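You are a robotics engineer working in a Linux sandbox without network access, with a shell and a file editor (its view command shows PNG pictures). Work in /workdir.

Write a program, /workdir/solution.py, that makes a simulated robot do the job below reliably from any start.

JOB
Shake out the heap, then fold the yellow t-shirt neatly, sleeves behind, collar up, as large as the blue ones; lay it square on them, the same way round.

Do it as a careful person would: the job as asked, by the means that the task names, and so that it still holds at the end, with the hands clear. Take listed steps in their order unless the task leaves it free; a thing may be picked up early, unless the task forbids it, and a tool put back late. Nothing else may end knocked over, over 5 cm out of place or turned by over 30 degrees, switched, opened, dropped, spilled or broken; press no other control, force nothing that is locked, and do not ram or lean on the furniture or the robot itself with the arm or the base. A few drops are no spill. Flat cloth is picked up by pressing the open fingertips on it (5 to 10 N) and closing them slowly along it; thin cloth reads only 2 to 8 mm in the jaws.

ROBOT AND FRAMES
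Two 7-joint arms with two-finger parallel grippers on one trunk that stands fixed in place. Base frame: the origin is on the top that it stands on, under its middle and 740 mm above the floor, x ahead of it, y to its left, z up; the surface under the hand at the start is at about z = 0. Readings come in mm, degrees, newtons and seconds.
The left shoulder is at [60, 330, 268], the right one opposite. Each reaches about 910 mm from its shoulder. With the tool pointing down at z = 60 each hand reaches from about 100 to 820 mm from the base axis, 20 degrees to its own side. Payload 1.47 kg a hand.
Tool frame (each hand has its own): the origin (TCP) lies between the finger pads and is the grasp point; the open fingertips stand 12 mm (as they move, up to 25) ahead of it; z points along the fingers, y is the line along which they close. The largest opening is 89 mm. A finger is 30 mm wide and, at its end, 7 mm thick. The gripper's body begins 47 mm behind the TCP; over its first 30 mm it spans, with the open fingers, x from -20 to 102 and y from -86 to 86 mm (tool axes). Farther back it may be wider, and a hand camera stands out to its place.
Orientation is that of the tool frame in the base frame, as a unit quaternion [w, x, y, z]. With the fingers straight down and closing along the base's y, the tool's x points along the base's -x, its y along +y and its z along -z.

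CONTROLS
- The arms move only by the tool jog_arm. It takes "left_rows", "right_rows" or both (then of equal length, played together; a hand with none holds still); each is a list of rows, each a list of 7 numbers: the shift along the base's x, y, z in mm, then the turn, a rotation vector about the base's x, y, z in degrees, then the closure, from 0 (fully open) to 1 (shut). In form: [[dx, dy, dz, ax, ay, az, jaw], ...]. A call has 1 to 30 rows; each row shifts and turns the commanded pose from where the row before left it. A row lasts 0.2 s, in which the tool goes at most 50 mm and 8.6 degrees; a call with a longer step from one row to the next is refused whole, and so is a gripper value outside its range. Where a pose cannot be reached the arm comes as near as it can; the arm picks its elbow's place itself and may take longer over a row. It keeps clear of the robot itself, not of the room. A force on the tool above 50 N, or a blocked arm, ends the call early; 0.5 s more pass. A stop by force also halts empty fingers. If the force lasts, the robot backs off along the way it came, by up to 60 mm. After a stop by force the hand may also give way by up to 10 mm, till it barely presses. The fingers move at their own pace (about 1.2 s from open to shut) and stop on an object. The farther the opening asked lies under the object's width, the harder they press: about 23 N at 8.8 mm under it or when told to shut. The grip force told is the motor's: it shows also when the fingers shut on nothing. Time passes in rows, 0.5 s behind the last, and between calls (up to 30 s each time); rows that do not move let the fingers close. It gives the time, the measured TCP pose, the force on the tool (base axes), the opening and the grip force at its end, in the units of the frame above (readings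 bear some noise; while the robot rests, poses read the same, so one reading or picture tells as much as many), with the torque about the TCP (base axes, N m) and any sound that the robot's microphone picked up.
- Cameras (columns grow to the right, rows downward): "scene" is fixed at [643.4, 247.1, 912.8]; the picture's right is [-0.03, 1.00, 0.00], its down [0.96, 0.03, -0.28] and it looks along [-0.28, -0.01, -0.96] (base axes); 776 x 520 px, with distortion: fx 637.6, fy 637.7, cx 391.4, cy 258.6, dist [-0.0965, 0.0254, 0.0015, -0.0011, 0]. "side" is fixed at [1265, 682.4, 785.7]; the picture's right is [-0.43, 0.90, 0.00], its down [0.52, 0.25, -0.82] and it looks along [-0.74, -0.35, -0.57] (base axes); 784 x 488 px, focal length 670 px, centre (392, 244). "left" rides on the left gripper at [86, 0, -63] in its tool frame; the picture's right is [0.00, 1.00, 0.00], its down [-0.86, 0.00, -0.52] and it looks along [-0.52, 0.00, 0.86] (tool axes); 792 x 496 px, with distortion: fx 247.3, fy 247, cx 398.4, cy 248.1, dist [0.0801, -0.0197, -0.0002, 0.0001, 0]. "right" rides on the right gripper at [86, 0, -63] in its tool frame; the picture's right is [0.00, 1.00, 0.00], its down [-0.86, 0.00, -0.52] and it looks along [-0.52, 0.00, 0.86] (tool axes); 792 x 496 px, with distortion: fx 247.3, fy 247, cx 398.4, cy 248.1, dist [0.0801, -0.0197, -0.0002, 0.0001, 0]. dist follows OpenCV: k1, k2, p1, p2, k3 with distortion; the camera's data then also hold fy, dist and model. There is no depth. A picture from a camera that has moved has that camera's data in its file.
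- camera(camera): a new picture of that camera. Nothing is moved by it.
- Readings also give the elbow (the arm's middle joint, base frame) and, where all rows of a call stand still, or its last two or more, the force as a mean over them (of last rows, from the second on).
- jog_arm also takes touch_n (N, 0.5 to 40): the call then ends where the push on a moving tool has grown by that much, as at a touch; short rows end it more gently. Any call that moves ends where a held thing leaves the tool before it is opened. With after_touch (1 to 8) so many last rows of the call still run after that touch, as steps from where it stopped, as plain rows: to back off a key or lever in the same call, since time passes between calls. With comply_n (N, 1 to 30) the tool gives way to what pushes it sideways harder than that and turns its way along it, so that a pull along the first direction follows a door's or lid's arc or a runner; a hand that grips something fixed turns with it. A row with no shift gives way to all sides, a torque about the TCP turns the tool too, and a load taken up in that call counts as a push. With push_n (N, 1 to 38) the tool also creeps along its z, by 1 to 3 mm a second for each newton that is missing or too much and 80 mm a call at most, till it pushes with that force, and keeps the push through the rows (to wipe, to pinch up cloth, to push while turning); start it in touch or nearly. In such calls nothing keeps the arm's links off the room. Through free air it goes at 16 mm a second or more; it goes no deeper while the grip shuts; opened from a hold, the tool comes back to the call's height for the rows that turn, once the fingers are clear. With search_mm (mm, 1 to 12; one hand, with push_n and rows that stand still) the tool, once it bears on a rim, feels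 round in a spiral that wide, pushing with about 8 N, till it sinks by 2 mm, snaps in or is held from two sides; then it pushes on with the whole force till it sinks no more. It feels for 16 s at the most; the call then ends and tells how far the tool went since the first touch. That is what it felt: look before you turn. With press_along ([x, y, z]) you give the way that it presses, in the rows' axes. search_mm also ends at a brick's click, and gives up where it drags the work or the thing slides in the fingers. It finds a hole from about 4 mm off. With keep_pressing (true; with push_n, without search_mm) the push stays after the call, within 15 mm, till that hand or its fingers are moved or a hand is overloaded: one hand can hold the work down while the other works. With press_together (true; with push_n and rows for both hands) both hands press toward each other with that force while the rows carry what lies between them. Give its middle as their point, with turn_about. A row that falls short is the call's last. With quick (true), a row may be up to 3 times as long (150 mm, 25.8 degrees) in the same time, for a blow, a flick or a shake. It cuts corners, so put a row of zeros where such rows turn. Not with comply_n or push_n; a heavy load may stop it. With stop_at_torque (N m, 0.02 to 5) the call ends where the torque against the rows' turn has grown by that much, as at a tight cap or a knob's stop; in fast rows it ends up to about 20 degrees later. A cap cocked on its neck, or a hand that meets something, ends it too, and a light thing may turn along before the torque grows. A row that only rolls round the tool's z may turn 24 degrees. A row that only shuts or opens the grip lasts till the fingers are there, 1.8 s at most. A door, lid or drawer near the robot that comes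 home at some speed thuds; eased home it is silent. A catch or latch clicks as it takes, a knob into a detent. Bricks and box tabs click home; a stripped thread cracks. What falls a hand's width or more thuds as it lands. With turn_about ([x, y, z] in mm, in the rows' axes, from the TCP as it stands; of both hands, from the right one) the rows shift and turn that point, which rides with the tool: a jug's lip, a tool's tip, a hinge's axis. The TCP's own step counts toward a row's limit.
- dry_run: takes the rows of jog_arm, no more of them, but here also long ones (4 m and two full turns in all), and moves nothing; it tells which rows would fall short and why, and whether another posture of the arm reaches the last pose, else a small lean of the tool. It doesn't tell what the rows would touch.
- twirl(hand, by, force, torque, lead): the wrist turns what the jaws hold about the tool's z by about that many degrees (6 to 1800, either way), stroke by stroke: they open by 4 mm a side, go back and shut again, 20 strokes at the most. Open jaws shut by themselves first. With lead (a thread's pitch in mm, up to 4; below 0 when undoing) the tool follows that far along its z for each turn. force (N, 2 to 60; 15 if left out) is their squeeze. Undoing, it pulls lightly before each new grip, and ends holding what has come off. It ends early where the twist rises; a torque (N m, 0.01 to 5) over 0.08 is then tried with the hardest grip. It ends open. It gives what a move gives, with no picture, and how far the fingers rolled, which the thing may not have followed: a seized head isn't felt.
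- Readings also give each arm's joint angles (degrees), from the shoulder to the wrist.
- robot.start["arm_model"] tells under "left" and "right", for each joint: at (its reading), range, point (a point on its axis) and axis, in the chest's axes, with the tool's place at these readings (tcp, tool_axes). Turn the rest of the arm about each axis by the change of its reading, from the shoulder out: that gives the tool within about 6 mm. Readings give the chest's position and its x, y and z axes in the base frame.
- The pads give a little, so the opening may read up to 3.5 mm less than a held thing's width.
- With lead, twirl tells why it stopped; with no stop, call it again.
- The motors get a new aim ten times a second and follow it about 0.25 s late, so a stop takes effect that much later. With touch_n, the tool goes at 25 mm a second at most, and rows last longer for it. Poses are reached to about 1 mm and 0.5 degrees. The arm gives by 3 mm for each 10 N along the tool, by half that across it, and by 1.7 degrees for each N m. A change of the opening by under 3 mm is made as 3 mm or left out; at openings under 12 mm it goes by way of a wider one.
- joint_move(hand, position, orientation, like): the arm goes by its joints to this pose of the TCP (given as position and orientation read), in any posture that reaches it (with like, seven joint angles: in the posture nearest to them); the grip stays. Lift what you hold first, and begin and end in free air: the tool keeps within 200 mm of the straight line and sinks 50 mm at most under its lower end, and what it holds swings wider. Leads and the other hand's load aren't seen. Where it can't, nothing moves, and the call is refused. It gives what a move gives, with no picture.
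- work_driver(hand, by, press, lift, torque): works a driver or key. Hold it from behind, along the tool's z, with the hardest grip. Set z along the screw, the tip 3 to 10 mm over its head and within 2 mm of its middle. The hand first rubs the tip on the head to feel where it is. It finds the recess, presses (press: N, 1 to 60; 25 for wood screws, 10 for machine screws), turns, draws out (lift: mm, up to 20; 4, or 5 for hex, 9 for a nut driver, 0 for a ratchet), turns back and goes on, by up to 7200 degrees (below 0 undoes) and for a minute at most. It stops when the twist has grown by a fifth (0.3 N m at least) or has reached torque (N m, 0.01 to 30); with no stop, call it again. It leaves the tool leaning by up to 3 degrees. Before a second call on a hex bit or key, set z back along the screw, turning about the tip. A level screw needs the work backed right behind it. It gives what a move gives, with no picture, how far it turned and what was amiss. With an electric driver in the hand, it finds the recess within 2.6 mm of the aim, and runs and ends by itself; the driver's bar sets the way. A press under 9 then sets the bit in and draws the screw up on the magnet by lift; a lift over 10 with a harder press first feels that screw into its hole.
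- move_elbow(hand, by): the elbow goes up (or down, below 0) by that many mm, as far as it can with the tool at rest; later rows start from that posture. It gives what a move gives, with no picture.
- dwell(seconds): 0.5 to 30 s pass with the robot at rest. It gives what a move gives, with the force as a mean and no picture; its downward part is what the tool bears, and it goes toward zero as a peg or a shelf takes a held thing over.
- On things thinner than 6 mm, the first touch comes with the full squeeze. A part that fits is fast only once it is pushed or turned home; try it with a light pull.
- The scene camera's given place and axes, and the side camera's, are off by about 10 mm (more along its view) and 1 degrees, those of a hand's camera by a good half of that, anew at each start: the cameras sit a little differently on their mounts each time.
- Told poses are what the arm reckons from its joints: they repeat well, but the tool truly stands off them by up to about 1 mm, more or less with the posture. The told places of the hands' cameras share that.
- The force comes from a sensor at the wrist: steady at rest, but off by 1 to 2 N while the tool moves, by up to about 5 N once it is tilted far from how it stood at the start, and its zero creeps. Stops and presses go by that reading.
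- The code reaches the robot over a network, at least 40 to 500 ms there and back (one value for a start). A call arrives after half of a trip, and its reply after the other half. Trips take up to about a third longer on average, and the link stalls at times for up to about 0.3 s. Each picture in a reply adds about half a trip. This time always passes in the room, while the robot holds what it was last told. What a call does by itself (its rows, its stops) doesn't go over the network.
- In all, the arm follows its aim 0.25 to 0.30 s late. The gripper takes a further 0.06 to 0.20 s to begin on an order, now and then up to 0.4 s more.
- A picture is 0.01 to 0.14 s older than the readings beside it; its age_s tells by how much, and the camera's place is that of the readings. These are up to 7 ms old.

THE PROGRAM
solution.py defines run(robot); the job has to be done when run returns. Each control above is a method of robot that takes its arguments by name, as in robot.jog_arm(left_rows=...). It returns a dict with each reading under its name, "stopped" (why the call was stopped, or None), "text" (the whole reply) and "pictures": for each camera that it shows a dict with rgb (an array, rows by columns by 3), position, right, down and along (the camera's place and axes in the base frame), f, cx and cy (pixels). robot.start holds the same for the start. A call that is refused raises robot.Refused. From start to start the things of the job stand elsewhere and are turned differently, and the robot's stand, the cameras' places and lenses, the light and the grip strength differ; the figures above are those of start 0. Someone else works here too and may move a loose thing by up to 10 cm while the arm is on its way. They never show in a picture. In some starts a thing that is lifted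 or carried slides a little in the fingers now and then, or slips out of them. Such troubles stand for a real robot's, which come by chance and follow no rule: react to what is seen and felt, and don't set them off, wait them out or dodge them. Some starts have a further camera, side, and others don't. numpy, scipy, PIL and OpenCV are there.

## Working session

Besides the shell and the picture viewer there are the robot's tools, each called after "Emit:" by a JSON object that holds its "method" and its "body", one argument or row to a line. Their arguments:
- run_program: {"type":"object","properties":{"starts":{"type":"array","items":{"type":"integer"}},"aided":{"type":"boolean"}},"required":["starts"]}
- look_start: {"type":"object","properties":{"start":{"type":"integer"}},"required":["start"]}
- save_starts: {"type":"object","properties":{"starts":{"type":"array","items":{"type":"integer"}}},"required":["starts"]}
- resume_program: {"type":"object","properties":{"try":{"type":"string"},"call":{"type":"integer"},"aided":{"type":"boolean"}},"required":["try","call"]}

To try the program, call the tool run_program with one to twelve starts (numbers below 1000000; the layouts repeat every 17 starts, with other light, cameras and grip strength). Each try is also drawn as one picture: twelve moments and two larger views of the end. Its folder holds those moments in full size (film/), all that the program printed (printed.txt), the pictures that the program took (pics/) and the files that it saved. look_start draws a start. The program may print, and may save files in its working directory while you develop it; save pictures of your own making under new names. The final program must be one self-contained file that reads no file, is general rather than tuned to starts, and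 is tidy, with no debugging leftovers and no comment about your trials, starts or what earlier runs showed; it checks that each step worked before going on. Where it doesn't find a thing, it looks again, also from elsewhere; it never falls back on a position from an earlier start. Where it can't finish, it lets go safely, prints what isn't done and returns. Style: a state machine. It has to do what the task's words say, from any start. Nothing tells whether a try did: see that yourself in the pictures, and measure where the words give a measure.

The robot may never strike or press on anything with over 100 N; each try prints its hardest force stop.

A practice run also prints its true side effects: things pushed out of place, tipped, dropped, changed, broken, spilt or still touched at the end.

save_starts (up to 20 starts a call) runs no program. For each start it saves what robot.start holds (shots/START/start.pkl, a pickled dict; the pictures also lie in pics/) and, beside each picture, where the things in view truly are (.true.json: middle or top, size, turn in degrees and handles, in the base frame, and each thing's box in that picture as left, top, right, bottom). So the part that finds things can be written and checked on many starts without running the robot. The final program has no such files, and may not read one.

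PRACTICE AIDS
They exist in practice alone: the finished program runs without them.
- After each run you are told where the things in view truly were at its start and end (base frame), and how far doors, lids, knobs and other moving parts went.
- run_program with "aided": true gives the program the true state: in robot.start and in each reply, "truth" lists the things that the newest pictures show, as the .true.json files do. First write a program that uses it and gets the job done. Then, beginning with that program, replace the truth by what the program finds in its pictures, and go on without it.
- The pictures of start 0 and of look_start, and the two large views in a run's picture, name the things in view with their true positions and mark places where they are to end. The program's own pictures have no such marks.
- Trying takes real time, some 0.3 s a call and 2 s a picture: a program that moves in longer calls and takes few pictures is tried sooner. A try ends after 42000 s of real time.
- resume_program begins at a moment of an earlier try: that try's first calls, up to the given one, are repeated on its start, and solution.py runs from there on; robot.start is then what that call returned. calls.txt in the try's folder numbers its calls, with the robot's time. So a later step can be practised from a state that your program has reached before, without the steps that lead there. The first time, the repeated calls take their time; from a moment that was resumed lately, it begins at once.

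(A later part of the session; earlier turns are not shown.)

Emit:
{"method": "run_program", "body": {
  "starts": [0,5,14,15,2,9,10,6],
  "aided": true
}}

```text
start 0: the program ran to its end; ended at 16 s after 13 calls; force stops 0; side effects: none; picture: runs/003_start0/film.png
truly, at the start (base frame, mm): yellow t-shirt middle [609.0, 422.0, 35.0], its own corners (two of the hem, then the upper outer ends) [[633.0, 345.0, 2.0], [585.0, 412.0, 1.0], [694.0, 474.0, 1.0], [562.0, 339.0, 3.0]], the middle of its top edge [623.0, 527.0, 2.0], 18% lying open; folded blue t-shirt middle [308.0, 45.0, 31.0], turned 34.0 degrees; folded blue t-shirt middle [311.0, 45.0, 10.0], turned 32.0 degrees
truly, at the end (base frame, mm): yellow t-shirt middle [609.0, 422.0, 35.0], its own corners (two of the hem, then the upper outer ends) [[633.0, 345.0, 2.0], [585.0, 412.0, 1.0], [694.0, 474.0, 1.0], [562.0, 339.0, 3.0]], the middle of its top edge [623.0, 527.0, 2.0], 18% lying open; folded blue t-shirt middle [308.0, 45.0, 31.0], turned 34.0 degrees; folded blue t-shirt middle [311.0, 45.0, 10.0], turned 32.0 degrees
clock 20:04:18
start 0
1 jog_arm  real 5/5 t 1.6  l[312, 443, 362] w88.8 r[450, -101, 379] w88.8
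2 jog_arm  real 10/14 t 5.1  l[312, 443, 362] w88.8 r[450, -99, 381] w88.8
3 camera right real 3/17 t None 
4 camera scene real 3/20 t None 
5 camera side real 2/23 t None 
6 jog_arm  real 9/32 t 10.0  l[312, 443, 362] w88.8 r[330, 50, 400] w88.8
7 camera right real 3/35 t None 
8 camera scene real 3/37 t None 
9 camera side real 2/40 t None 
10 jog_arm  real 6/46 t 14.0  l[312, 442, 362] w88.8 r[251, -50, 400] w88.8
11 camera right real 2/48 t None 
12 camera scene real 3/50 t None 
13 camera side real 2/53 t None

start 5: the program ran to its end; ended at 8 s after 13 calls; force stops 0; side effects: none; picture: runs/003_start5/film.png
truly, at the start (base frame, mm): yellow t-shirt middle [188.0, -155.0, 35.0], its own corners (two of the hem, then the upper outer ends) [[129.0, -209.0, 2.0], [170.0, -138.0, 1.0], [272.0, -210.0, 1.0], [94.0, -148.0, 3.0]], the middle of its top edge [290.0, -123.0, 2.0], 18% lying open; floor fan vanes middle [780.0, -616.0, 250.0], turned to 0.0 degrees (shut 0.0, open 180.0)
truly, at the end (base frame, mm): yellow t-shirt middle [188.0, -155.0, 35.0], its own corners (two of the hem, then the upper outer ends) [[129.0, -209.0, 2.0], [170.0, -138.0, 1.0], [272.0, -210.0, 1.0], [94.0, -148.0, 3.0]], the middle of its top edge [290.0, -123.0, 2.0], 18% lying open
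truly, parts that move: floor fan vanes turns from 0 (shut) to 180 (open) degrees: 0 at the start, 0 to 0 on the way, 0 at the end
clock 20:04:17
start 5
1 jog_arm  real 3/3 t 1.2  l[458, -71, 246] w88.7 r[420, -450, 379] w88.7
2 jog_arm  real 8/11 t 4.0  l[458, -71, 246] w88.7 r[451, -399, 381] w88.7
3 camera right real 2/13 t None 
4 camera scene real 1/14 t None 
5 camera side real 1/15 t None 
6 jog_arm  real 4/20 t 5.8  l[458, -71, 246] w88.7 r[400, -330, 400] w88.7
7 camera right real 1/21 t None 
8 camera scene real 1/22 t None 
9 camera side real 1/23 t None 
10 jog_arm  real 6/29 t 8.1  l[458, -71, 246] w88.7 r[300, -251, 400] w88.7
11 camera right real 2/31 t None 
12 camera scene real 2/33 t None 
13 camera side real 1/34 t None

start 14: the program ran to its end; ended at 8 s after 9 calls; force stops 0; side effects: none; picture: runs/003_start14/film.png
truly, at the start (base frame, mm): yellow t-shirt middle [164.0, 51.0, 35.0], its own corners (two of the hem, then the upper outer ends) [[198.0, 123.0, 2.0], [187.0, 42.0, 1.0], [65.0, 71.0, 1.0], [254.0, 80.0, 3.0]], the middle of its top edge [82.0, -17.0, 2.0], 18% lying open; folded blue t-shirt middle [496.0, -321.0, 31.0], turned 120.0 degrees; folded blue t-shirt middle [498.0, -320.0, 10.0], turned 118.0 degrees
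truly, at the end (base frame, mm): yellow t-shirt middle [164.0, 51.0, 35.0], its own corners (two of the hem, then the upper outer ends) [[198.0, 123.0, 2.0], [187.0, 42.0, 1.0], [65.0, 71.0, 1.0], [254.0, 80.0, 3.0]], the middle of its top edge [82.0, -17.0, 2.0], 18% lying open; folded blue t-shirt middle [496.0, -321.0, 31.0], turned 120.0 degrees; folded blue t-shirt middle [498.0, -320.0, 10.0], turned 118.0 degrees
clock 20:04:18
start 14
1 jog_arm  real 4/4 t 1.5  l[400, 300, 380] w88.9 r[462, 24, 291] w88.9
2 jog_arm  real 9/13 t 4.6  l[450, 250, 400] w88.9 r[462, 24, 291] w88.9
3 camera left real 2/15 t None 
4 camera scene real 2/17 t None 
5 camera side real 1/18 t None 
6 jog_arm  real 6/24 t 7.5  l[380, 150, 400] w88.9 r[462, 24, 291] w88.9
7 camera left real 2/26 t None 
8 camera scene real 2/28 t None 
9 camera side real 2/30 t None

start 15: the program ran to its end; ended at 8 s after 9 calls; force stops 0; side effects: none; picture: runs/003_start15/film.png
truly, at the start (base frame, mm): yellow t-shirt middle [197.0, -35.0, 35.0], its own corners (two of the hem, then the upper outer ends) [[239.0, -104.0, 2.0], [177.0, -51.0, 1.0], [267.0, 36.0, 1.0], [172.0, -127.0, 3.0]], the middle of its top edge [185.0, 70.0, 2.0], 18% lying open
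truly, at the end (base frame, mm): yellow t-shirt middle [197.0, -35.0, 35.0], its own corners (two of the hem, then the upper outer ends) [[239.0, -104.0, 2.0], [177.0, -51.0, 1.0], [267.0, 36.0, 1.0], [172.0, -127.0, 3.0]], the middle of its top edge [185.0, 70.0, 2.0], 18% lying open
clock 20:04:18
start 15
1 jog_arm  real 4/4 t 1.4  l[423, 188, 323] w88.8 r[420, -250, 380] w88.8
2 jog_arm  real 10/14 t 4.8  l[423, 188, 323] w88.8 r[402, -202, 380] w88.8
3 camera right real 2/16 t None 
4 camera scene real 2/19 t None 
5 camera side real 2/21 t None 
6 jog_arm  real 3/24 t 7.1  l[423, 188, 323] w88.8 r[402, -201, 382] w88.8
7 camera right real 2/26 t None 
8 camera scene real 2/28 t None 
9 camera side real 2/30 t None

start 2: the program ran to its end; ended at 23 s after 12 calls; force stops 0; side effects: child tee is still touched; picture: runs/003_start2/film.png
truly, at the start (base frame, mm): yellow t-shirt middle [259.0, -173.0, 35.0], its own corners (two of the hem, then the upper outer ends) [[189.0, -212.0, 2.0], [245.0, -152.0, 1.0], [328.0, -246.0, 1.0], [169.0, -144.0, 3.0]], the middle of its top edge [365.0, -165.0, 2.0], 18% lying open; comb set box middle [428.0, 11.0, 713.0], turned -45.0 degrees
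truly, at the end (base frame, mm): yellow t-shirt middle [430.0, -375.0, 440.0], its own corners (two of the hem, then the upper outer ends) [[374.0, -397.0, 407.0], [387.0, -421.0, 467.0], [420.0, -405.0, 601.0], [340.0, -352.0, 203.0]], the middle of its top edge [454.0, -435.0, 335.0], 10% lying open; comb set box middle [428.0, 11.0, 713.0], turned -45.0 degrees
'own_corners': [[189.0, -212.0, 2.0], [245.0, -152.0, 1.0], [328.0, -246.0, 1.0], [169.0, -144.0, 3.0]], 'lies_open': 0.18, 'neck': [365.0, -165.0, 2.0]} [ 317.69626296 -235.09894487    1.        ] 43.3864610671188 20.217092344218766
1 jog_arm  real 7/7 t 2.0  l[329, 120, 249] w88.8 r[373, -400, 354] w88.8
like [ 20. -40.   0. 152.   0.  67. -23.] 3.6895824318834893e-13
2 joint_move  real 12/19 t 6.3  l[330, 120, 250] w88.8 r[318, -235, 220] w88.8
3 camera right real 2/21 t None 
4 jog_arm  real 31/52 t 8.1  l[330, 120, 250] w88.8 r[319, -234, 31] w50.2
5 camera right real 4/56 t None 
6 jog_arm  real 380/436 t 16.2  l[330, 120, 250] w88.8 r[318, -234, 33] w7.3
time: 16.2
left_position: [329.5, 119.9, 249.5]
left_orientation: [0.0, 0.0, 1.0, 0.0]
left_force: [0.1, -0.1, -0.2]
left_mean force: [0.13, -0.06, -0.11]
left_ft_torque: [0.01, 0.01, 0.0]
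left_width: 88.8
left_gripper_force: 0.1
left_joint angles: [40.2, -25.9, -2.0, 138.1, -0.9, 67.7, -141.2]
left_elbow: [0.0, 383.9, 555.0]
right_position: [318.3, -233.8, 33.4]
right_orientation: [-0.002, 0.929, 0.371, -0.001]
right_force: [-1.3, 0.8, 6.7]
right_mean force: [-1.4, 0.96, 7.09]
right_ft_torque: [0.04, 0.08, 0.01]
right_width: 7.3
right_gripper_force: 10.3
right_joint angles: [19.8, -11.1, 0.7, 168.1, 0.8, 23.0, -23.9]
right_elbow: [55.0, -331.0, 566.1]
right joints allow a turn about the tool's z of: [230.0, -200.0]
chest position: [-0.2, 0.1, 267.9]
chest axes: [[1.0, 0.0, 0.0001], [0.0, 1.0, -0.0001], [-0.0001, 0.0001, 1.0]]
7 camera right real 7/442 t None 
8 jog_arm  real 119/561 t 20.0  l[330, 120, 250] w88.8 r[399, -382, 617] w5.9
{'name': 'yellow t-shirt', 'centre': [439.0, -380.0, 446.0], 'corners': [[531.0, -423.0, 314.0], [475.0, -306.0, 486.0], [337.0, -376.0, 295.0], [476.0, -472.0, 398.0]], 'top_z': 622.0, 'own_corners': [[381.0, -408.0, 415.0], [387.0, -439.0, 481.0], [418.0, -403.0, 607.0], [368.0, -353.0, 203.0]], 'lies_open': 0.11, 'neck': [484.0, -444.0, 348.0]}
9 camera side real 4/565 t None 
10 camera scene real 6/571 t None 
11 jog_arm  real 87/658 t 23.0  l[330, 120, 250] w88.8 r[399, -382, 616] w5.9
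{'name': 'yellow t-shirt', 'centre': [429.0, -375.0, 440.0], 'corners': [[442.0, -468.0, 384.0], [500.0, -365.0, 388.0], [456.0, -297.0, 482.0], [328.0, -346.0, 206.0]], 'top_z': 617.0, 'own_corners': [[373.0, -396.0, 408.0], [385.0, -421.0, 467.0], [420.0, -405.0, 601.0], [340.0, -350.0, 203.0]], 'lies_open': 0.1, 'neck': [450.0, -436.0, 335.0]}
12 camera side real 5/663 t None

start 9: the program ran to its end; ended at 22 s after 12 calls; force stops 0; side effects: child tee is still touched; picture: runs/003_start9/film.png
truly, at the start (base frame, mm): yellow t-shirt middle [276.0, -337.0, 35.0], its own corners (two of the hem, then the upper outer ends) [[203.0, -369.0, 2.0], [264.0, -315.0, 1.0], [337.0, -417.0, 1.0], [189.0, -300.0, 3.0]], the middle of its top edge [383.0, -340.0, 2.0], 17% lying open
truly, at the end (base frame, mm): yellow t-shirt middle [388.0, -375.0, 439.0], its own corners (two of the hem, then the upper outer ends) [[425.0, -398.0, 425.0], [405.0, -405.0, 472.0], [425.0, -381.0, 611.0], [317.0, -421.0, 185.0]], the middle of its top edge [390.0, -431.0, 351.0], 10% lying open
ers': [[203.0, -369.0, 2.0], [264.0, -315.0, 1.0], [337.0, -417.0, 1.0], [189.0, -300.0, 3.0]], 'lies_open': 0.17, 'neck': [383.0, -340.0, 2.0]} [ 327.90486014 -405.07194773    1.        ] -52.674479516893925 -15.653864632673834
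1 jog_arm  real 7/7 t 2.6  l[330, 120, 250] w88.9 r[390, -533, 308] w88.9
like [-15. -39.  -0. 152.  -0.  67.  37.] 2.6749942054565744e-13
2 joint_move  real 9/17 t 5.7  l[330, 120, 250] w88.9 r[328, -405, 219] w88.9
3 camera right real 3/20 t None 
4 jog_arm  real 23/43 t 8.3  l[330, 120, 250] w88.9 r[328, -406, 27] w49.3
5 camera right real 10/53 t None 
6 jog_arm  real 199/252 t 13.0  l[330, 120, 250] w88.9 r[330, -406, 30] w7.7
time: 13.0
left_position: [330.3, 119.8, 250.0]
left_orientation: [0.0, 0.0, 1.0, 0.0]
left_force: [-0.1, 0.2, -0.2]
left_mean force: [-0.27, 0.07, -0.16]
left_ft_torque: [-0.02, -0.02, 0.0]
left_width: 88.9
left_gripper_force: 0.1
left_joint angles: [33.0, -25.7, 4.2, 137.9, 2.0, 67.9, -143.9]
left_elbow: [-9.1, 370.0, 554.9]
right_position: [329.5, -405.7, 29.7]
right_orientation: [0.001, 0.896, -0.444, 0.001]
right_force: [0.1, 0.0, 7.0]
right_mean force: [-0.23, 0.15, 7.47]
right_ft_torque: [0.03, -0.01, -0.01]
right_width: 7.7
right_gripper_force: 25.5
right_joint angles: [-16.4, -9.3, 0.8, 167.6, 0.0, 21.6, 37.1]
right_elbow: [63.9, -331.0, 566.2]
right joints allow a turn about the tool's z of: [150.0, -260.0]
chest position: [-0.0, -0.2, 268.1]
chest axes: [[1.0, 0.0, 0.0001], [0.0, 1.0, -0.0001], [-0.0001, 0.0001, 1.0]]
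7 camera right real 19/271 t None 
8 jog_arm  real 171/441 t 17.2  l[330, 120, 250] w88.9 r[398, -380, 617] w7.3
{'name': 'yellow t-shirt', 'centre': [392.0, -378.0, 448.0], 'corners': [[462.0, -454.0, 452.0], [443.0, -294.0, 501.0], [371.0, -312.0, 418.0], [323.0, -464.0, 307.0]], 'top_z': 622.0, 'own_corners': [[441.0, -402.0, 437.0], [410.0, -406.0, 476.0], [424.0, -381.0, 613.0], [335.0, -438.0, 206.0]], 'lies_open': 0.1, 'neck': [408.0, -434.0, 356.0]}
9 camera side real 13/455 t None 
10 camera scene real 18/472 t None 
11 jog_arm  real 93/566 t 21.1  l[330, 120, 250] w88.9 r[398, -380, 616] w7.3
{'name': 'yellow t-shirt', 'centre': [389.0, -375.0, 439.0], 'corners': [[459.0, -445.0, 438.0], [434.0, -288.0, 487.0], [376.0, -304.0, 405.0], [309.0, -447.0, 293.0]], 'top_z': 621.0, 'own_corners': [[425.0, -396.0, 426.0], [405.0, -405.0, 472.0], [425.0, -381.0, 612.0], [318.0, -422.0, 185.0]], 'lies_open': 0.1, 'neck': [392.0, -431.0, 352.0]}
12 camera side real 10/576 t None

start 10: the program ran to its end; ended at 49 s after 11 calls; force stops 0; side effects: child tee is still touched; picture: runs/003_start10/film.png
truly, at the start (base frame, mm): yellow t-shirt middle [275.0, -181.0, 35.0], its own corners (two of the hem, then the upper outer ends) [[198.0, -204.0, 2.0], [265.0, -157.0, 1.0], [326.0, -266.0, 1.0], [192.0, -134.0, 3.0]], the middle of its top edge [380.0, -195.0, 2.0], 18% lying open; comb set box middle [428.0, 11.0, 713.0], turned -45.0 degrees
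truly, at the end (base frame, mm): yellow t-shirt middle [424.0, -376.0, 473.0], its own corners (two of the hem, then the upper outer ends) [[384.0, -348.0, 362.0], [405.0, -413.0, 377.0], [495.0, -424.0, 366.0], [422.0, -397.0, 320.0]], the middle of its top edge [494.0, -350.0, 401.0], 12% lying open; comb set box middle [428.0, 11.0, 713.0], turned -45.0 degrees
, 4.0], [280.0, -86.0, 10.0], [148.0, -155.0, 3.0]], 'top_z': 129.0, 'own_corners': [[198.0, -204.0, 2.0], [265.0, -157.0, 1.0], [326.0, -266.0, 1.0], [192.0, -134.0, 3.0]], 'lies_open': 0.18, 'neck': [380.0, -195.0, 2.0]} [ 275. -181.   35.] 120.96375653207352 34.72285941858758
1 jog_arm  real 7/7 t 2.7  l[331, 120, 250] w88.8 r[411, -492, 332] w88.8
like [ 35. -43.  -0. 154.  -0.  69. -86.] 3.8969987505416637e-13
2 joint_move  real 14/21 t 8.1  l[331, 120, 250] w88.8 r[275, -181, 220] w88.8
3 camera right real 3/23 t None 
4 jog_arm  real 12/35 t 9.8  l[331, 120, 250] w88.8 r[275, -181, 106] w88.8
5 jog_arm  real 780/815 t 40.6  l[331, 120, 250] w88.8 r[275, -181, 106] w4.8
time: 40.6
left_position: [330.8, 119.6, 249.7]
left_orientation: [0.0, -0.001, 1.0, 0.0]
left_force: [0.2, 0.0, 0.1]
left_mean force: [0.15, -0.03, 0.07]
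left_ft_torque: [0.0, 0.02, 0.0]
left_width: 88.8
left_gripper_force: 0.1
left_joint angles: [32.6, -25.8, 4.6, 138.0, 2.2, 67.7, -144.1]
left_elbow: [-10.0, 370.1, 554.9]
right_position: [275.1, -181.0, 105.7]
right_orientation: [0.001, 0.491, 0.871, -0.002]
right_force: [0.0, 0.0, 0.3]
right_mean force: [0.06, -0.08, 0.22]
right_ft_torque: [0.02, 0.01, 0.0]
right_width: 4.8
right_gripper_force: 5.4
right_joint angles: [35.0, -31.2, -0.3, 167.3, -0.4, 44.0, -86.1]
right_elbow: [-27.0, -392.1, 545.9]
right joints allow a turn about the tool's z of: [310.0, -140.0]
chest position: [-0.0, 0.0, 268.2]
chest axes: [[1.0, 0.0, 0.0], [0.0, 1.0, 0.0], [0.0, 0.0, 1.0]]
6 camera right real 7/822 t None 
7 jog_arm  real 92/914 t 45.8  l[331, 120, 250] w88.8 r[401, -380, 620] w4.8
{'name': 'yellow t-shirt', 'centre': [432.0, -380.0, 475.0], 'corners': [[533.0, -384.0, 418.0], [449.0, -285.0, 384.0], [334.0, -404.0, 430.0], [473.0, -467.0, 466.0]], 'top_z': 637.0, 'own_corners': [[398.0, -351.0, 369.0], [413.0, -421.0, 382.0], [492.0, -434.0, 368.0], [422.0, -393.0, 331.0]], 'lies_open': 0.12, 'neck': [520.0, -376.0, 412.0]}
8 camera side real 6/920 t None 
9 camera scene real 7/928 t None 
10 jog_arm  real 35/962 t 48.5  l[331, 120, 250] w88.8 r[400, -379, 620] w4.8
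{'name': 'yellow t-shirt', 'centre': [424.0, -374.0, 473.0], 'corners': [[477.0, -457.0, 462.0], [511.0, -345.0, 406.0], [390.0, -280.0, 382.0], [324.0, -402.0, 431.0]], 'top_z': 636.0, 'own_corners': [[382.0, -349.0, 362.0], [401.0, -418.0, 378.0], [501.0, -420.0, 368.0], [427.0, -392.0, 319.0]], 'lies_open': 0.13, 'neck': [496.0, -339.0, 402.0]}
11 camera side real 5/967 t None

start 6: the program ran to its end; ended at 28 s after 12 calls; force stops 0; side effects: child tee is still touched; picture: runs/003_start6/film.png
truly, at the start (base frame, mm): yellow t-shirt middle [257.0, -156.0, 35.0], its own corners (two of the hem, then the upper outer ends) [[185.0, -190.0, 2.0], [245.0, -134.0, 1.0], [320.0, -234.0, 1.0], [170.0, -120.0, 3.0]], the middle of its top edge [364.0, -157.0, 2.0], 18% lying open
truly, at the end (base frame, mm): yellow t-shirt middle [429.0, -378.0, 463.0], its own corners (two of the hem, then the upper outer ends) [[353.0, -405.0, 408.0], [410.0, -429.0, 455.0], [416.0, -402.0, 609.0], [325.0, -335.0, 246.0]], the middle of its top edge [437.0, -423.0, 338.0], 10% lying open
n_corners': [[185.0, -190.0, 2.0], [245.0, -134.0, 1.0], [320.0, -234.0, 1.0], [170.0, -120.0, 3.0]], 'lies_open': 0.18, 'neck': [364.0, -157.0, 2.0]} [ 310.57494339 -222.3308823     1.        ] 38.92754359279229 23.252630144459044
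1 jog_arm  real 7/7 t 2.8  l[330, 119, 251] w88.8 r[340, -412, 345] w88.8
like [ 23. -40.  -0. 153.  -0.  68. -16.] 2.376357753192252e-13
2 joint_move  real 11/19 t 7.1  l[330, 119, 251] w88.8 r[310, -222, 220] w88.8
3 camera right real 3/22 t None 
4 jog_arm  real 29/51 t 9.5  l[330, 119, 251] w88.8 r[312, -221, 31] w51.2
5 camera right real 21/72 t None 
6 jog_arm  real 419/491 t 19.0  l[330, 119, 251] w88.8 r[312, -222, 36] w7.6
time: 19.0
left_position: [330.2, 119.4, 251.2]
left_orientation: [0.002, 0.003, 1.0, 0.001]
left_force: [0.3, 0.0, -0.5]
left_mean force: [0.3, 0.06, -0.49]
left_ft_torque: [0.0, 0.04, 0.01]
left_width: 88.8
left_gripper_force: 0.0
left_joint angles: [36.3, -25.8, 1.5, 137.9, 0.5, 67.8, -142.9]
left_elbow: [-6.1, 376.1, 555.0]
right_position: [311.6, -221.7, 35.6]
right_orientation: [-0.002, 0.943, 0.332, 0.0]
right_force: [-1.5, 0.5, 7.9]
right_mean force: [-1.2, 0.93, 7.73]
right_ft_torque: [0.0, -0.03, 0.01]
right_width: 7.6
right_gripper_force: 6.4
right_joint angles: [22.3, -12.1, 1.1, 168.6, 1.1, 23.5, -16.5]
right_elbow: [50.1, -333.0, 565.9]
right joints allow a turn about the tool's z of: [220.0, -170.0]
chest position: [-0.0, -0.0, 267.9]
chest axes: [[1.0, 0.0, 0.0001], [0.0, 1.0, -0.0001], [-0.0001, 0.0001, 1.0]]
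7 camera right real 16/507 t None 
8 jog_arm  real 131/638 t 23.5  l[330, 119, 251] w88.8 r[399, -381, 618] w6.9
{'name': 'yellow t-shirt', 'centre': [440.0, -381.0, 475.0], 'corners': [[524.0, -436.0, 319.0], [516.0, -340.0, 562.0], [345.0, -341.0, 256.0], [363.0, -416.0, 450.0]], 'top_z': 635.0, 'own_corners': [[372.0, -395.0, 421.0], [421.0, -431.0, 467.0], [417.0, -402.0, 610.0], [358.0, -345.0, 248.0]], 'lies_open': 0.11, 'neck': [477.0, -444.0, 355.0]}
9 camera side real 12/649 t None 
10 camera scene real 15/664 t None 
11 jog_arm  real 70/734 t 27.5  l[330, 120, 251] w88.8 r[399, -382, 617] w6.9
{'name': 'yellow t-shirt', 'centre': [428.0, -378.0, 463.0], 'corners': [[488.0, -419.0, 306.0], [494.0, -322.0, 543.0], [314.0, -330.0, 255.0], [354.0, -419.0, 419.0]], 'top_z': 628.0, 'own_corners': [[352.0, -406.0, 408.0], [409.0, -429.0, 455.0], [416.0, -402.0, 609.0], [324.0, -335.0, 246.0]], 'lies_open': 0.1, 'neck': [436.0, -423.0, 338.0]}
12 camera side real 7/742 t None
```

```bash
cd /workdir; cat > dev/mont.py <<'E'
import sys,cv2,numpy as np
def mont(files,cols,out,w=640):
    ims=[]
    for f in files:
        im=cv2.imread(f) if isinstance(f,str) else f
        h=int(w*0.66); s=min(w/im.shape[1],h/im.shape[0]); r=cv2.resize(im,None,fx=s,fy=s,interpolation=cv2.INTER_AREA if s<1 else cv2.INTER_CUBIC)
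        c=np.zeros((h,w,3),'u1'); c[:r.shape[0],:r.shape[1]]=r[:h,:w]
        if isinstance(f,str): cv2.putText(c,f.replace('runs/','').replace('pics/','').replace('.png',''),(4,16),0,.55,(0,0,255),2)
        ims.append(c)
    while len(ims)%cols: ims.append(ims[0]*0)
    cv2.imwrite(out,np.vstack([np.hstack(ims[i:i+cols]) for i in range(0,len(ims),cols)]),[cv2.IMWRITE_JPEG_QUALITY,90])
if __name__=='__main__': mont(sys.argv[3:],int(sys.argv[1]),'/tmp/m.jpg',int(sys.argv[2]))
E
ls runs/003_start{2,9,10,6,0,5}/pics | grep png | tr '\n' ' '
python3 dev/mont.py 3 660 $(for s in 2 9 6; do ls runs/003_start$s/pics/*right.png | tail -3; done) $(for s in 2 9 6; do ls runs/003_start$s/pics/*side.png | tail -1; done)
```

```text
000_left.png 000_right.png 000_scene.png 000_side.png 004_right.png 005_scene.png 006_side.png 008_right.png 009_scene.png 010_side.png 012_right.png 013_scene.png 014_side.png 000_left.png 000_right.png 000_scene.png 000_side.png 004_right.png 008_right.png 011_side.png 012_scene.png 014_side.png 000_left.png 000_right.png 000_scene.png 000_side.png 004_right.png 006_right.png 009_right.png 011_side.png 012_scene.png 014_side.png 000_left.png 000_right.png 000_scene.png 000_side.png 003_right.png 004_scene.png 005_side.png 007_right.png 008_scene.png 009_side.png 011_right.png 012_scene.png 013_side.png 000_left.png 000_right.png 000_scene.png 000_side.png 004_right.png 006_right.png 009_right.png 011_side.png 012_scene.png 014_side.png 000_left.png 000_right.png 000_scene.png 000_side.png 004_right.png 006_right.png 009_right.png 011_side.png 012_scene.png 014_side.png 
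```

View /tmp/m.jpg

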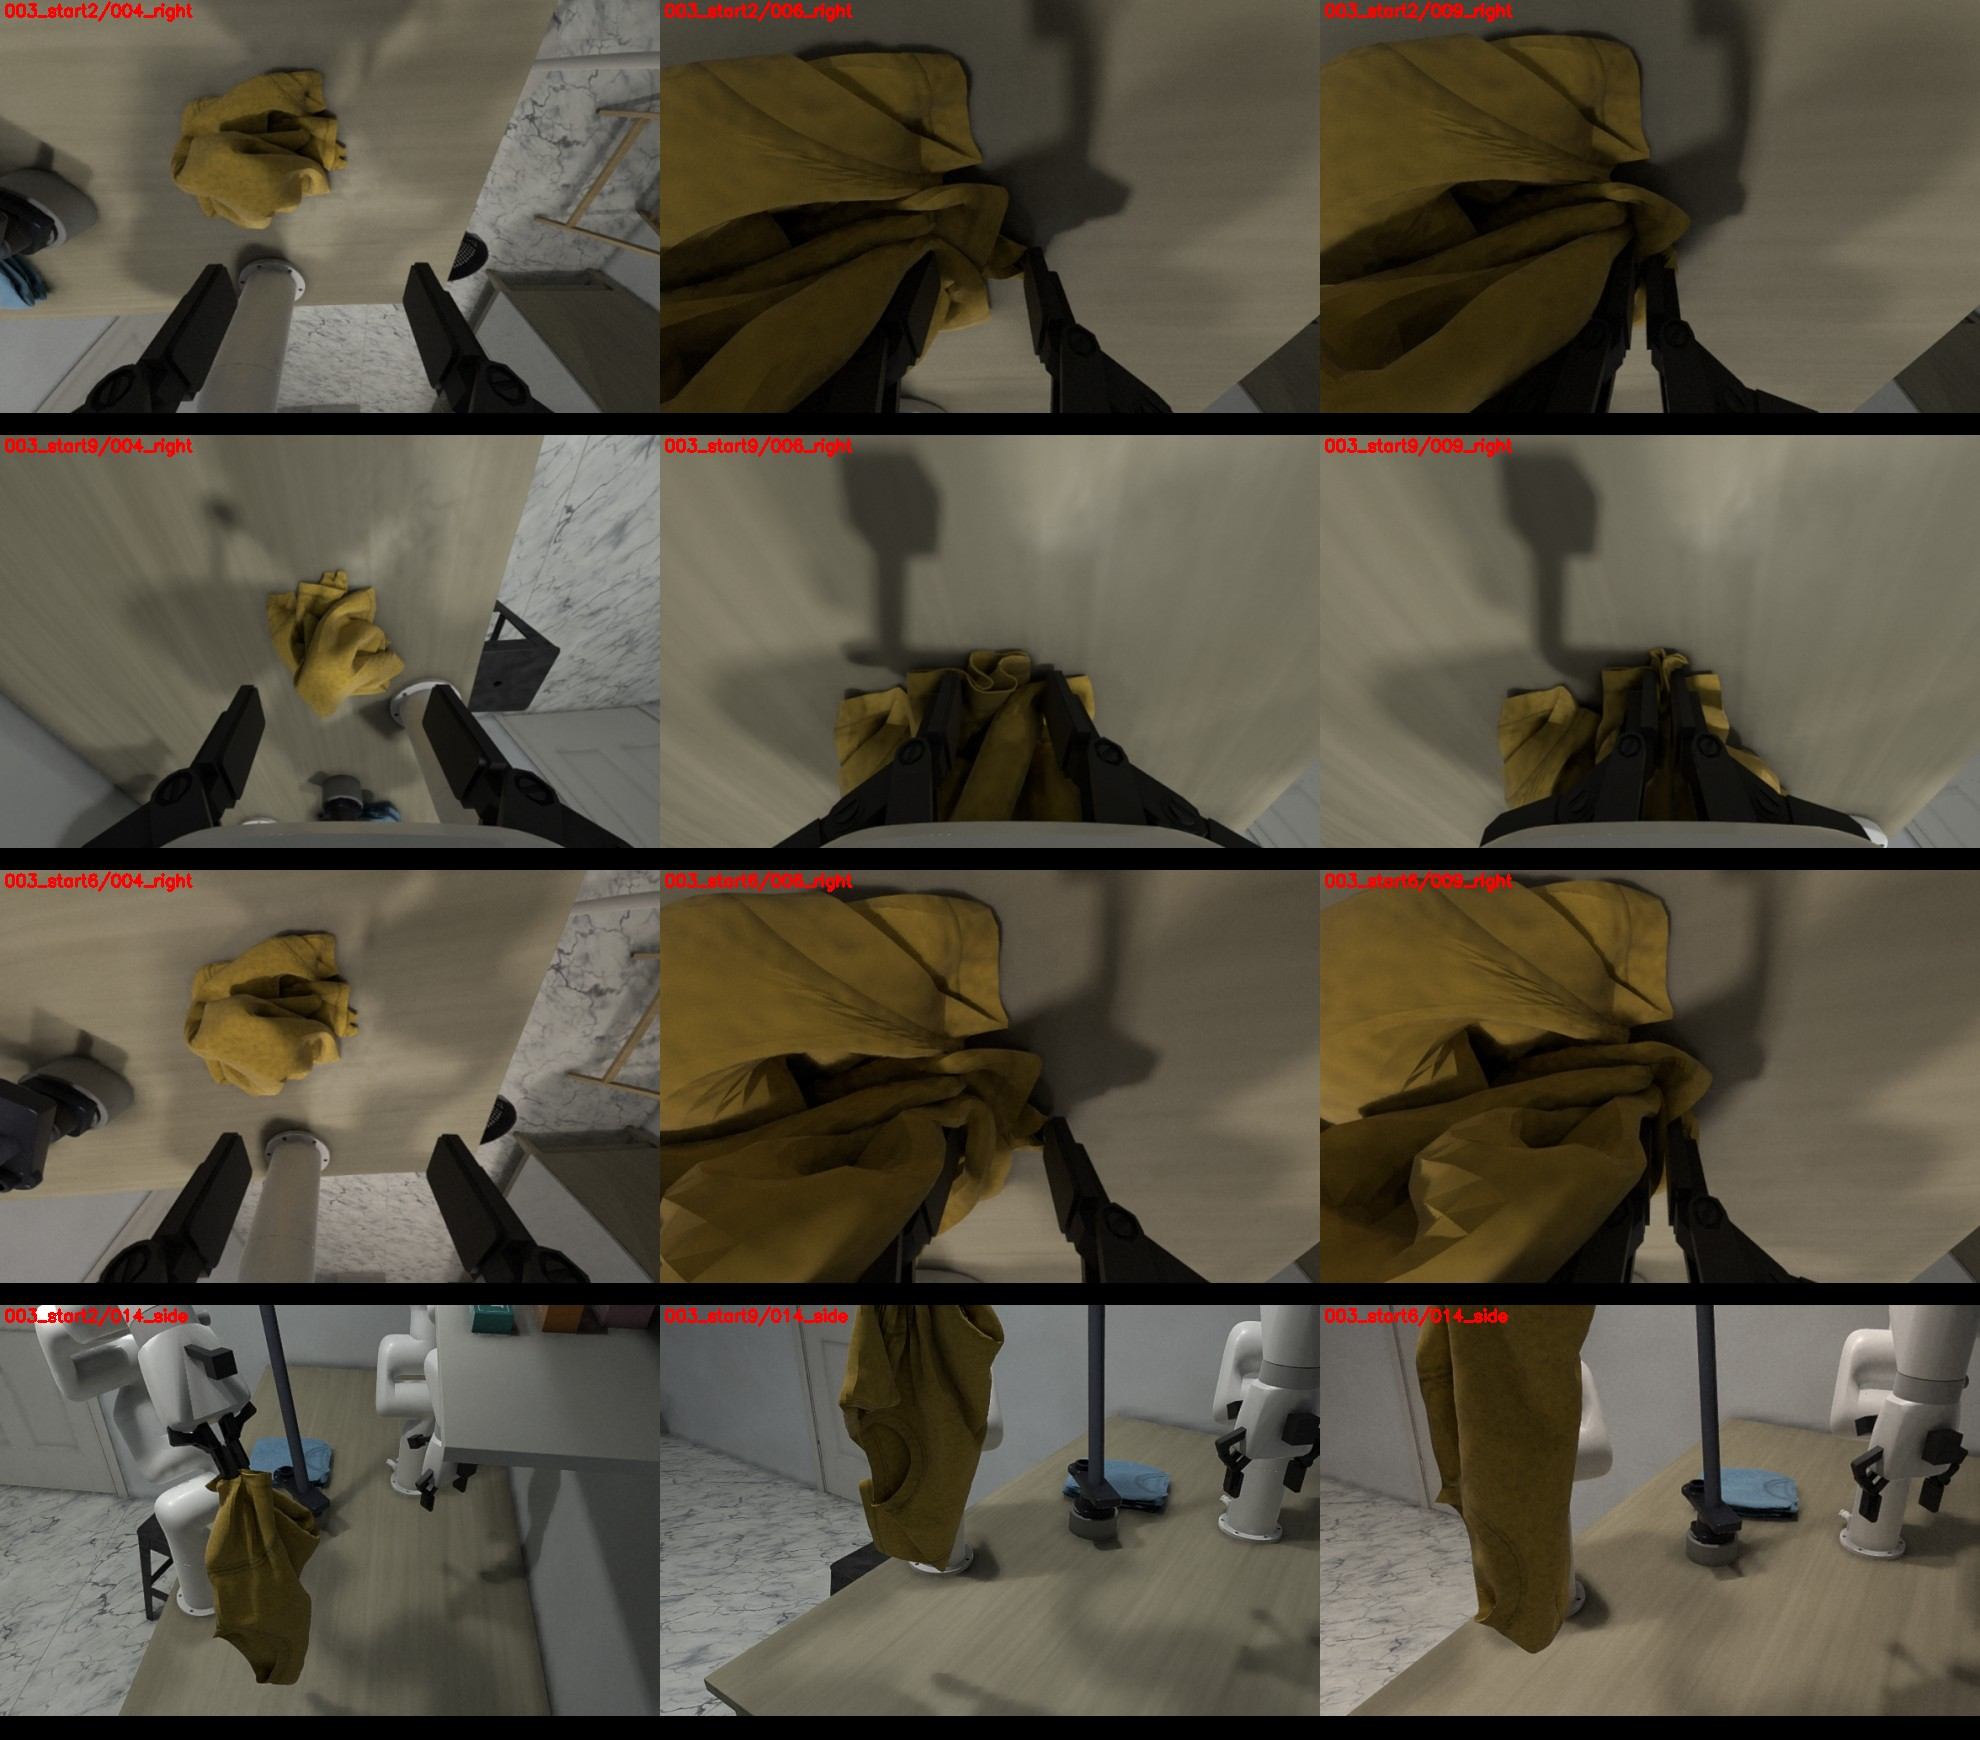

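```bash
cd /workdir; grep clock runs/003*/printed.txt; ls -l --time-style=full-iso runs/003*/film.png; python3 dev/mont.py 3 660 runs/003_start0/pics/0{04,08,12}_right.png runs/003_start5/pics/0{04,08,12}_right.png runs/003_start14/pics/00{4,8}_left.png runs/003_start15/pics/004_right.png; ls runs/003_start{0,5}/pics/*right.png
```

```text
runs/003_start0/printed.txt:clock 20:04:18
runs/003_start10/printed.txt:clock 20:04:54
runs/003_start14/printed.txt:clock 20:04:18
runs/003_start15/printed.txt:clock 20:04:18
runs/003_start2/printed.txt:clock 20:04:18
runs/003_start5/printed.txt:clock 20:04:17
runs/003_start6/printed.txt:clock 20:04:54
runs/003_start9/printed.txt:clock 20:04:15
-rw-r--r-- 1 agent agent  936335 1970-01-01 00:00:00.000000000 +0000 runs/003_start0/film.png
-rw-r--r-- 1 agent agent 1006881 1970-01-01 00:00:00.000000000 +0000 runs/003_start10/film.png
-rw-r--r-- 1 agent agent 1010390 1970-01-01 00:00:00.000000000 +0000 runs/003_start14/film.png
-rw-r--r-- 1 agent agent 1009205 1970-01-01 00:00:00.000000000 +0000 runs/003_start15/film.png
-rw-r--r-- 1 agent agent 1023340 1970-01-01 00:00:00.000000000 +0000 runs/003_start2/film.png
-rw-r--r-- 1 agent agent  943679 1970-01-01 00:00:00.000000000 +0000 runs/003_start5/film.png
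-rw-r--r-- 1 agent agent 1027506 1970-01-01 00:00:00.000000000 +0000 runs/003_start6/film.png
-rw-r--r-- 1 agent agent 1013218 1970-01-01 00:00:00.000000000 +0000 runs/003_start9/film.png
runs/003_start0/pics/000_right.png
runs/003_start0/pics/004_right.png
runs/003_start0/pics/008_right.png
runs/003_start0/pics/012_right.png
runs/003_start5/pics/000_right.png
runs/003_start5/pics/003_right.png
runs/003_start5/pics/007_right.png
runs/003_start5/pics/011_right.png[ WARN:0@0.046] global loadsave.cpp:275 findDecoder imread_('runs/003_start5/pics/004_right.png'): can't open/read file: check file path/integrity
Traceback (most recent call last):
  File "/workdir/dev/mont.py", line 12, in <module>
    if __name__=='__main__': mont(sys.argv[3:],int(sys.argv[1]),'/tmp/m.jpg',int(sys.argv[2]))
                             ~~~~^^^^^^^^^^^^^^^^^^^^^^^^^^^^^^^^^^^^^^^^^^^^^^^^^^^^^^^^^^^^^
  File "/workdir/dev/mont.py", line 6, in mont
    h=int(w*0.66); s=min(w/im.shape[1],h/im.shape[0]); r=cv2.resize(im,None,fx=s,fy=s,interpolation=cv2.INTER_AREA if s<1 else cv2.INTER_CUBIC)
                           ^^^^^^^^
AttributeError: 'NoneType' object has no attribute 'shape'
```

View /tmp/m.jpg

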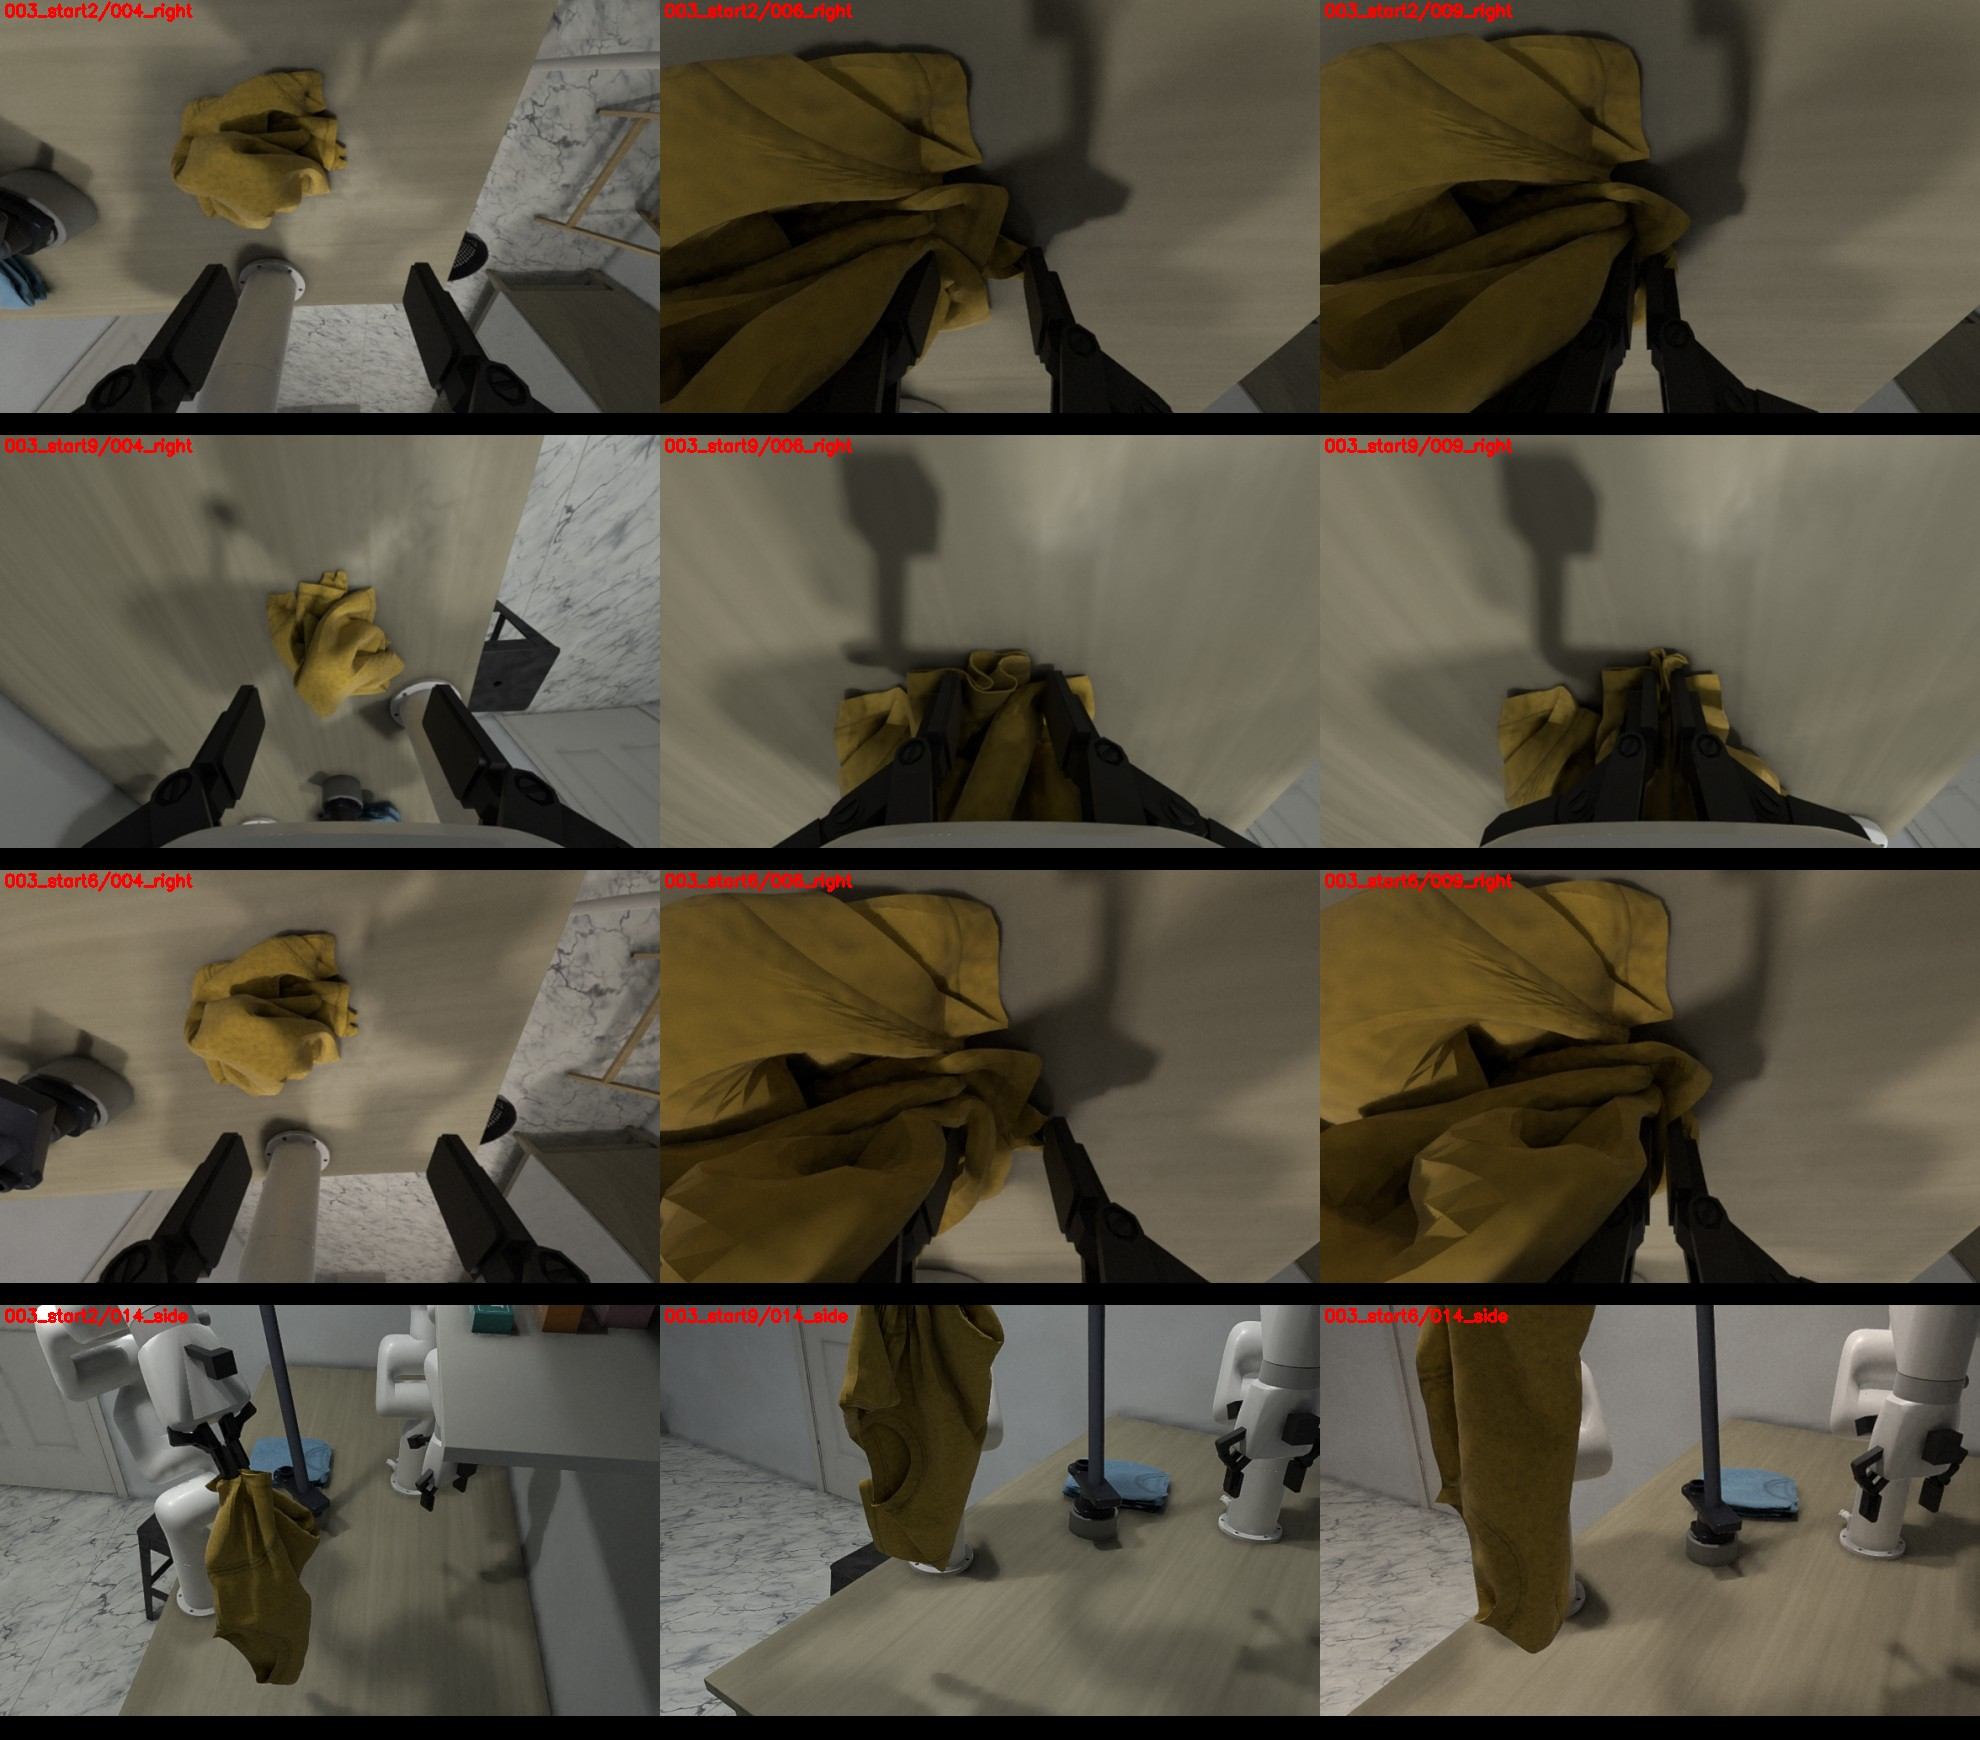

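```bash
cd /workdir; python3 dev/mont.py 2 792 runs/003_start0/pics/0{08,12}_right.png runs/003_start5/pics/0{03,07,11}_right.png $(ls runs/003_start14/pics/*_left.png | tail -1)
```

```text
(no output)
```

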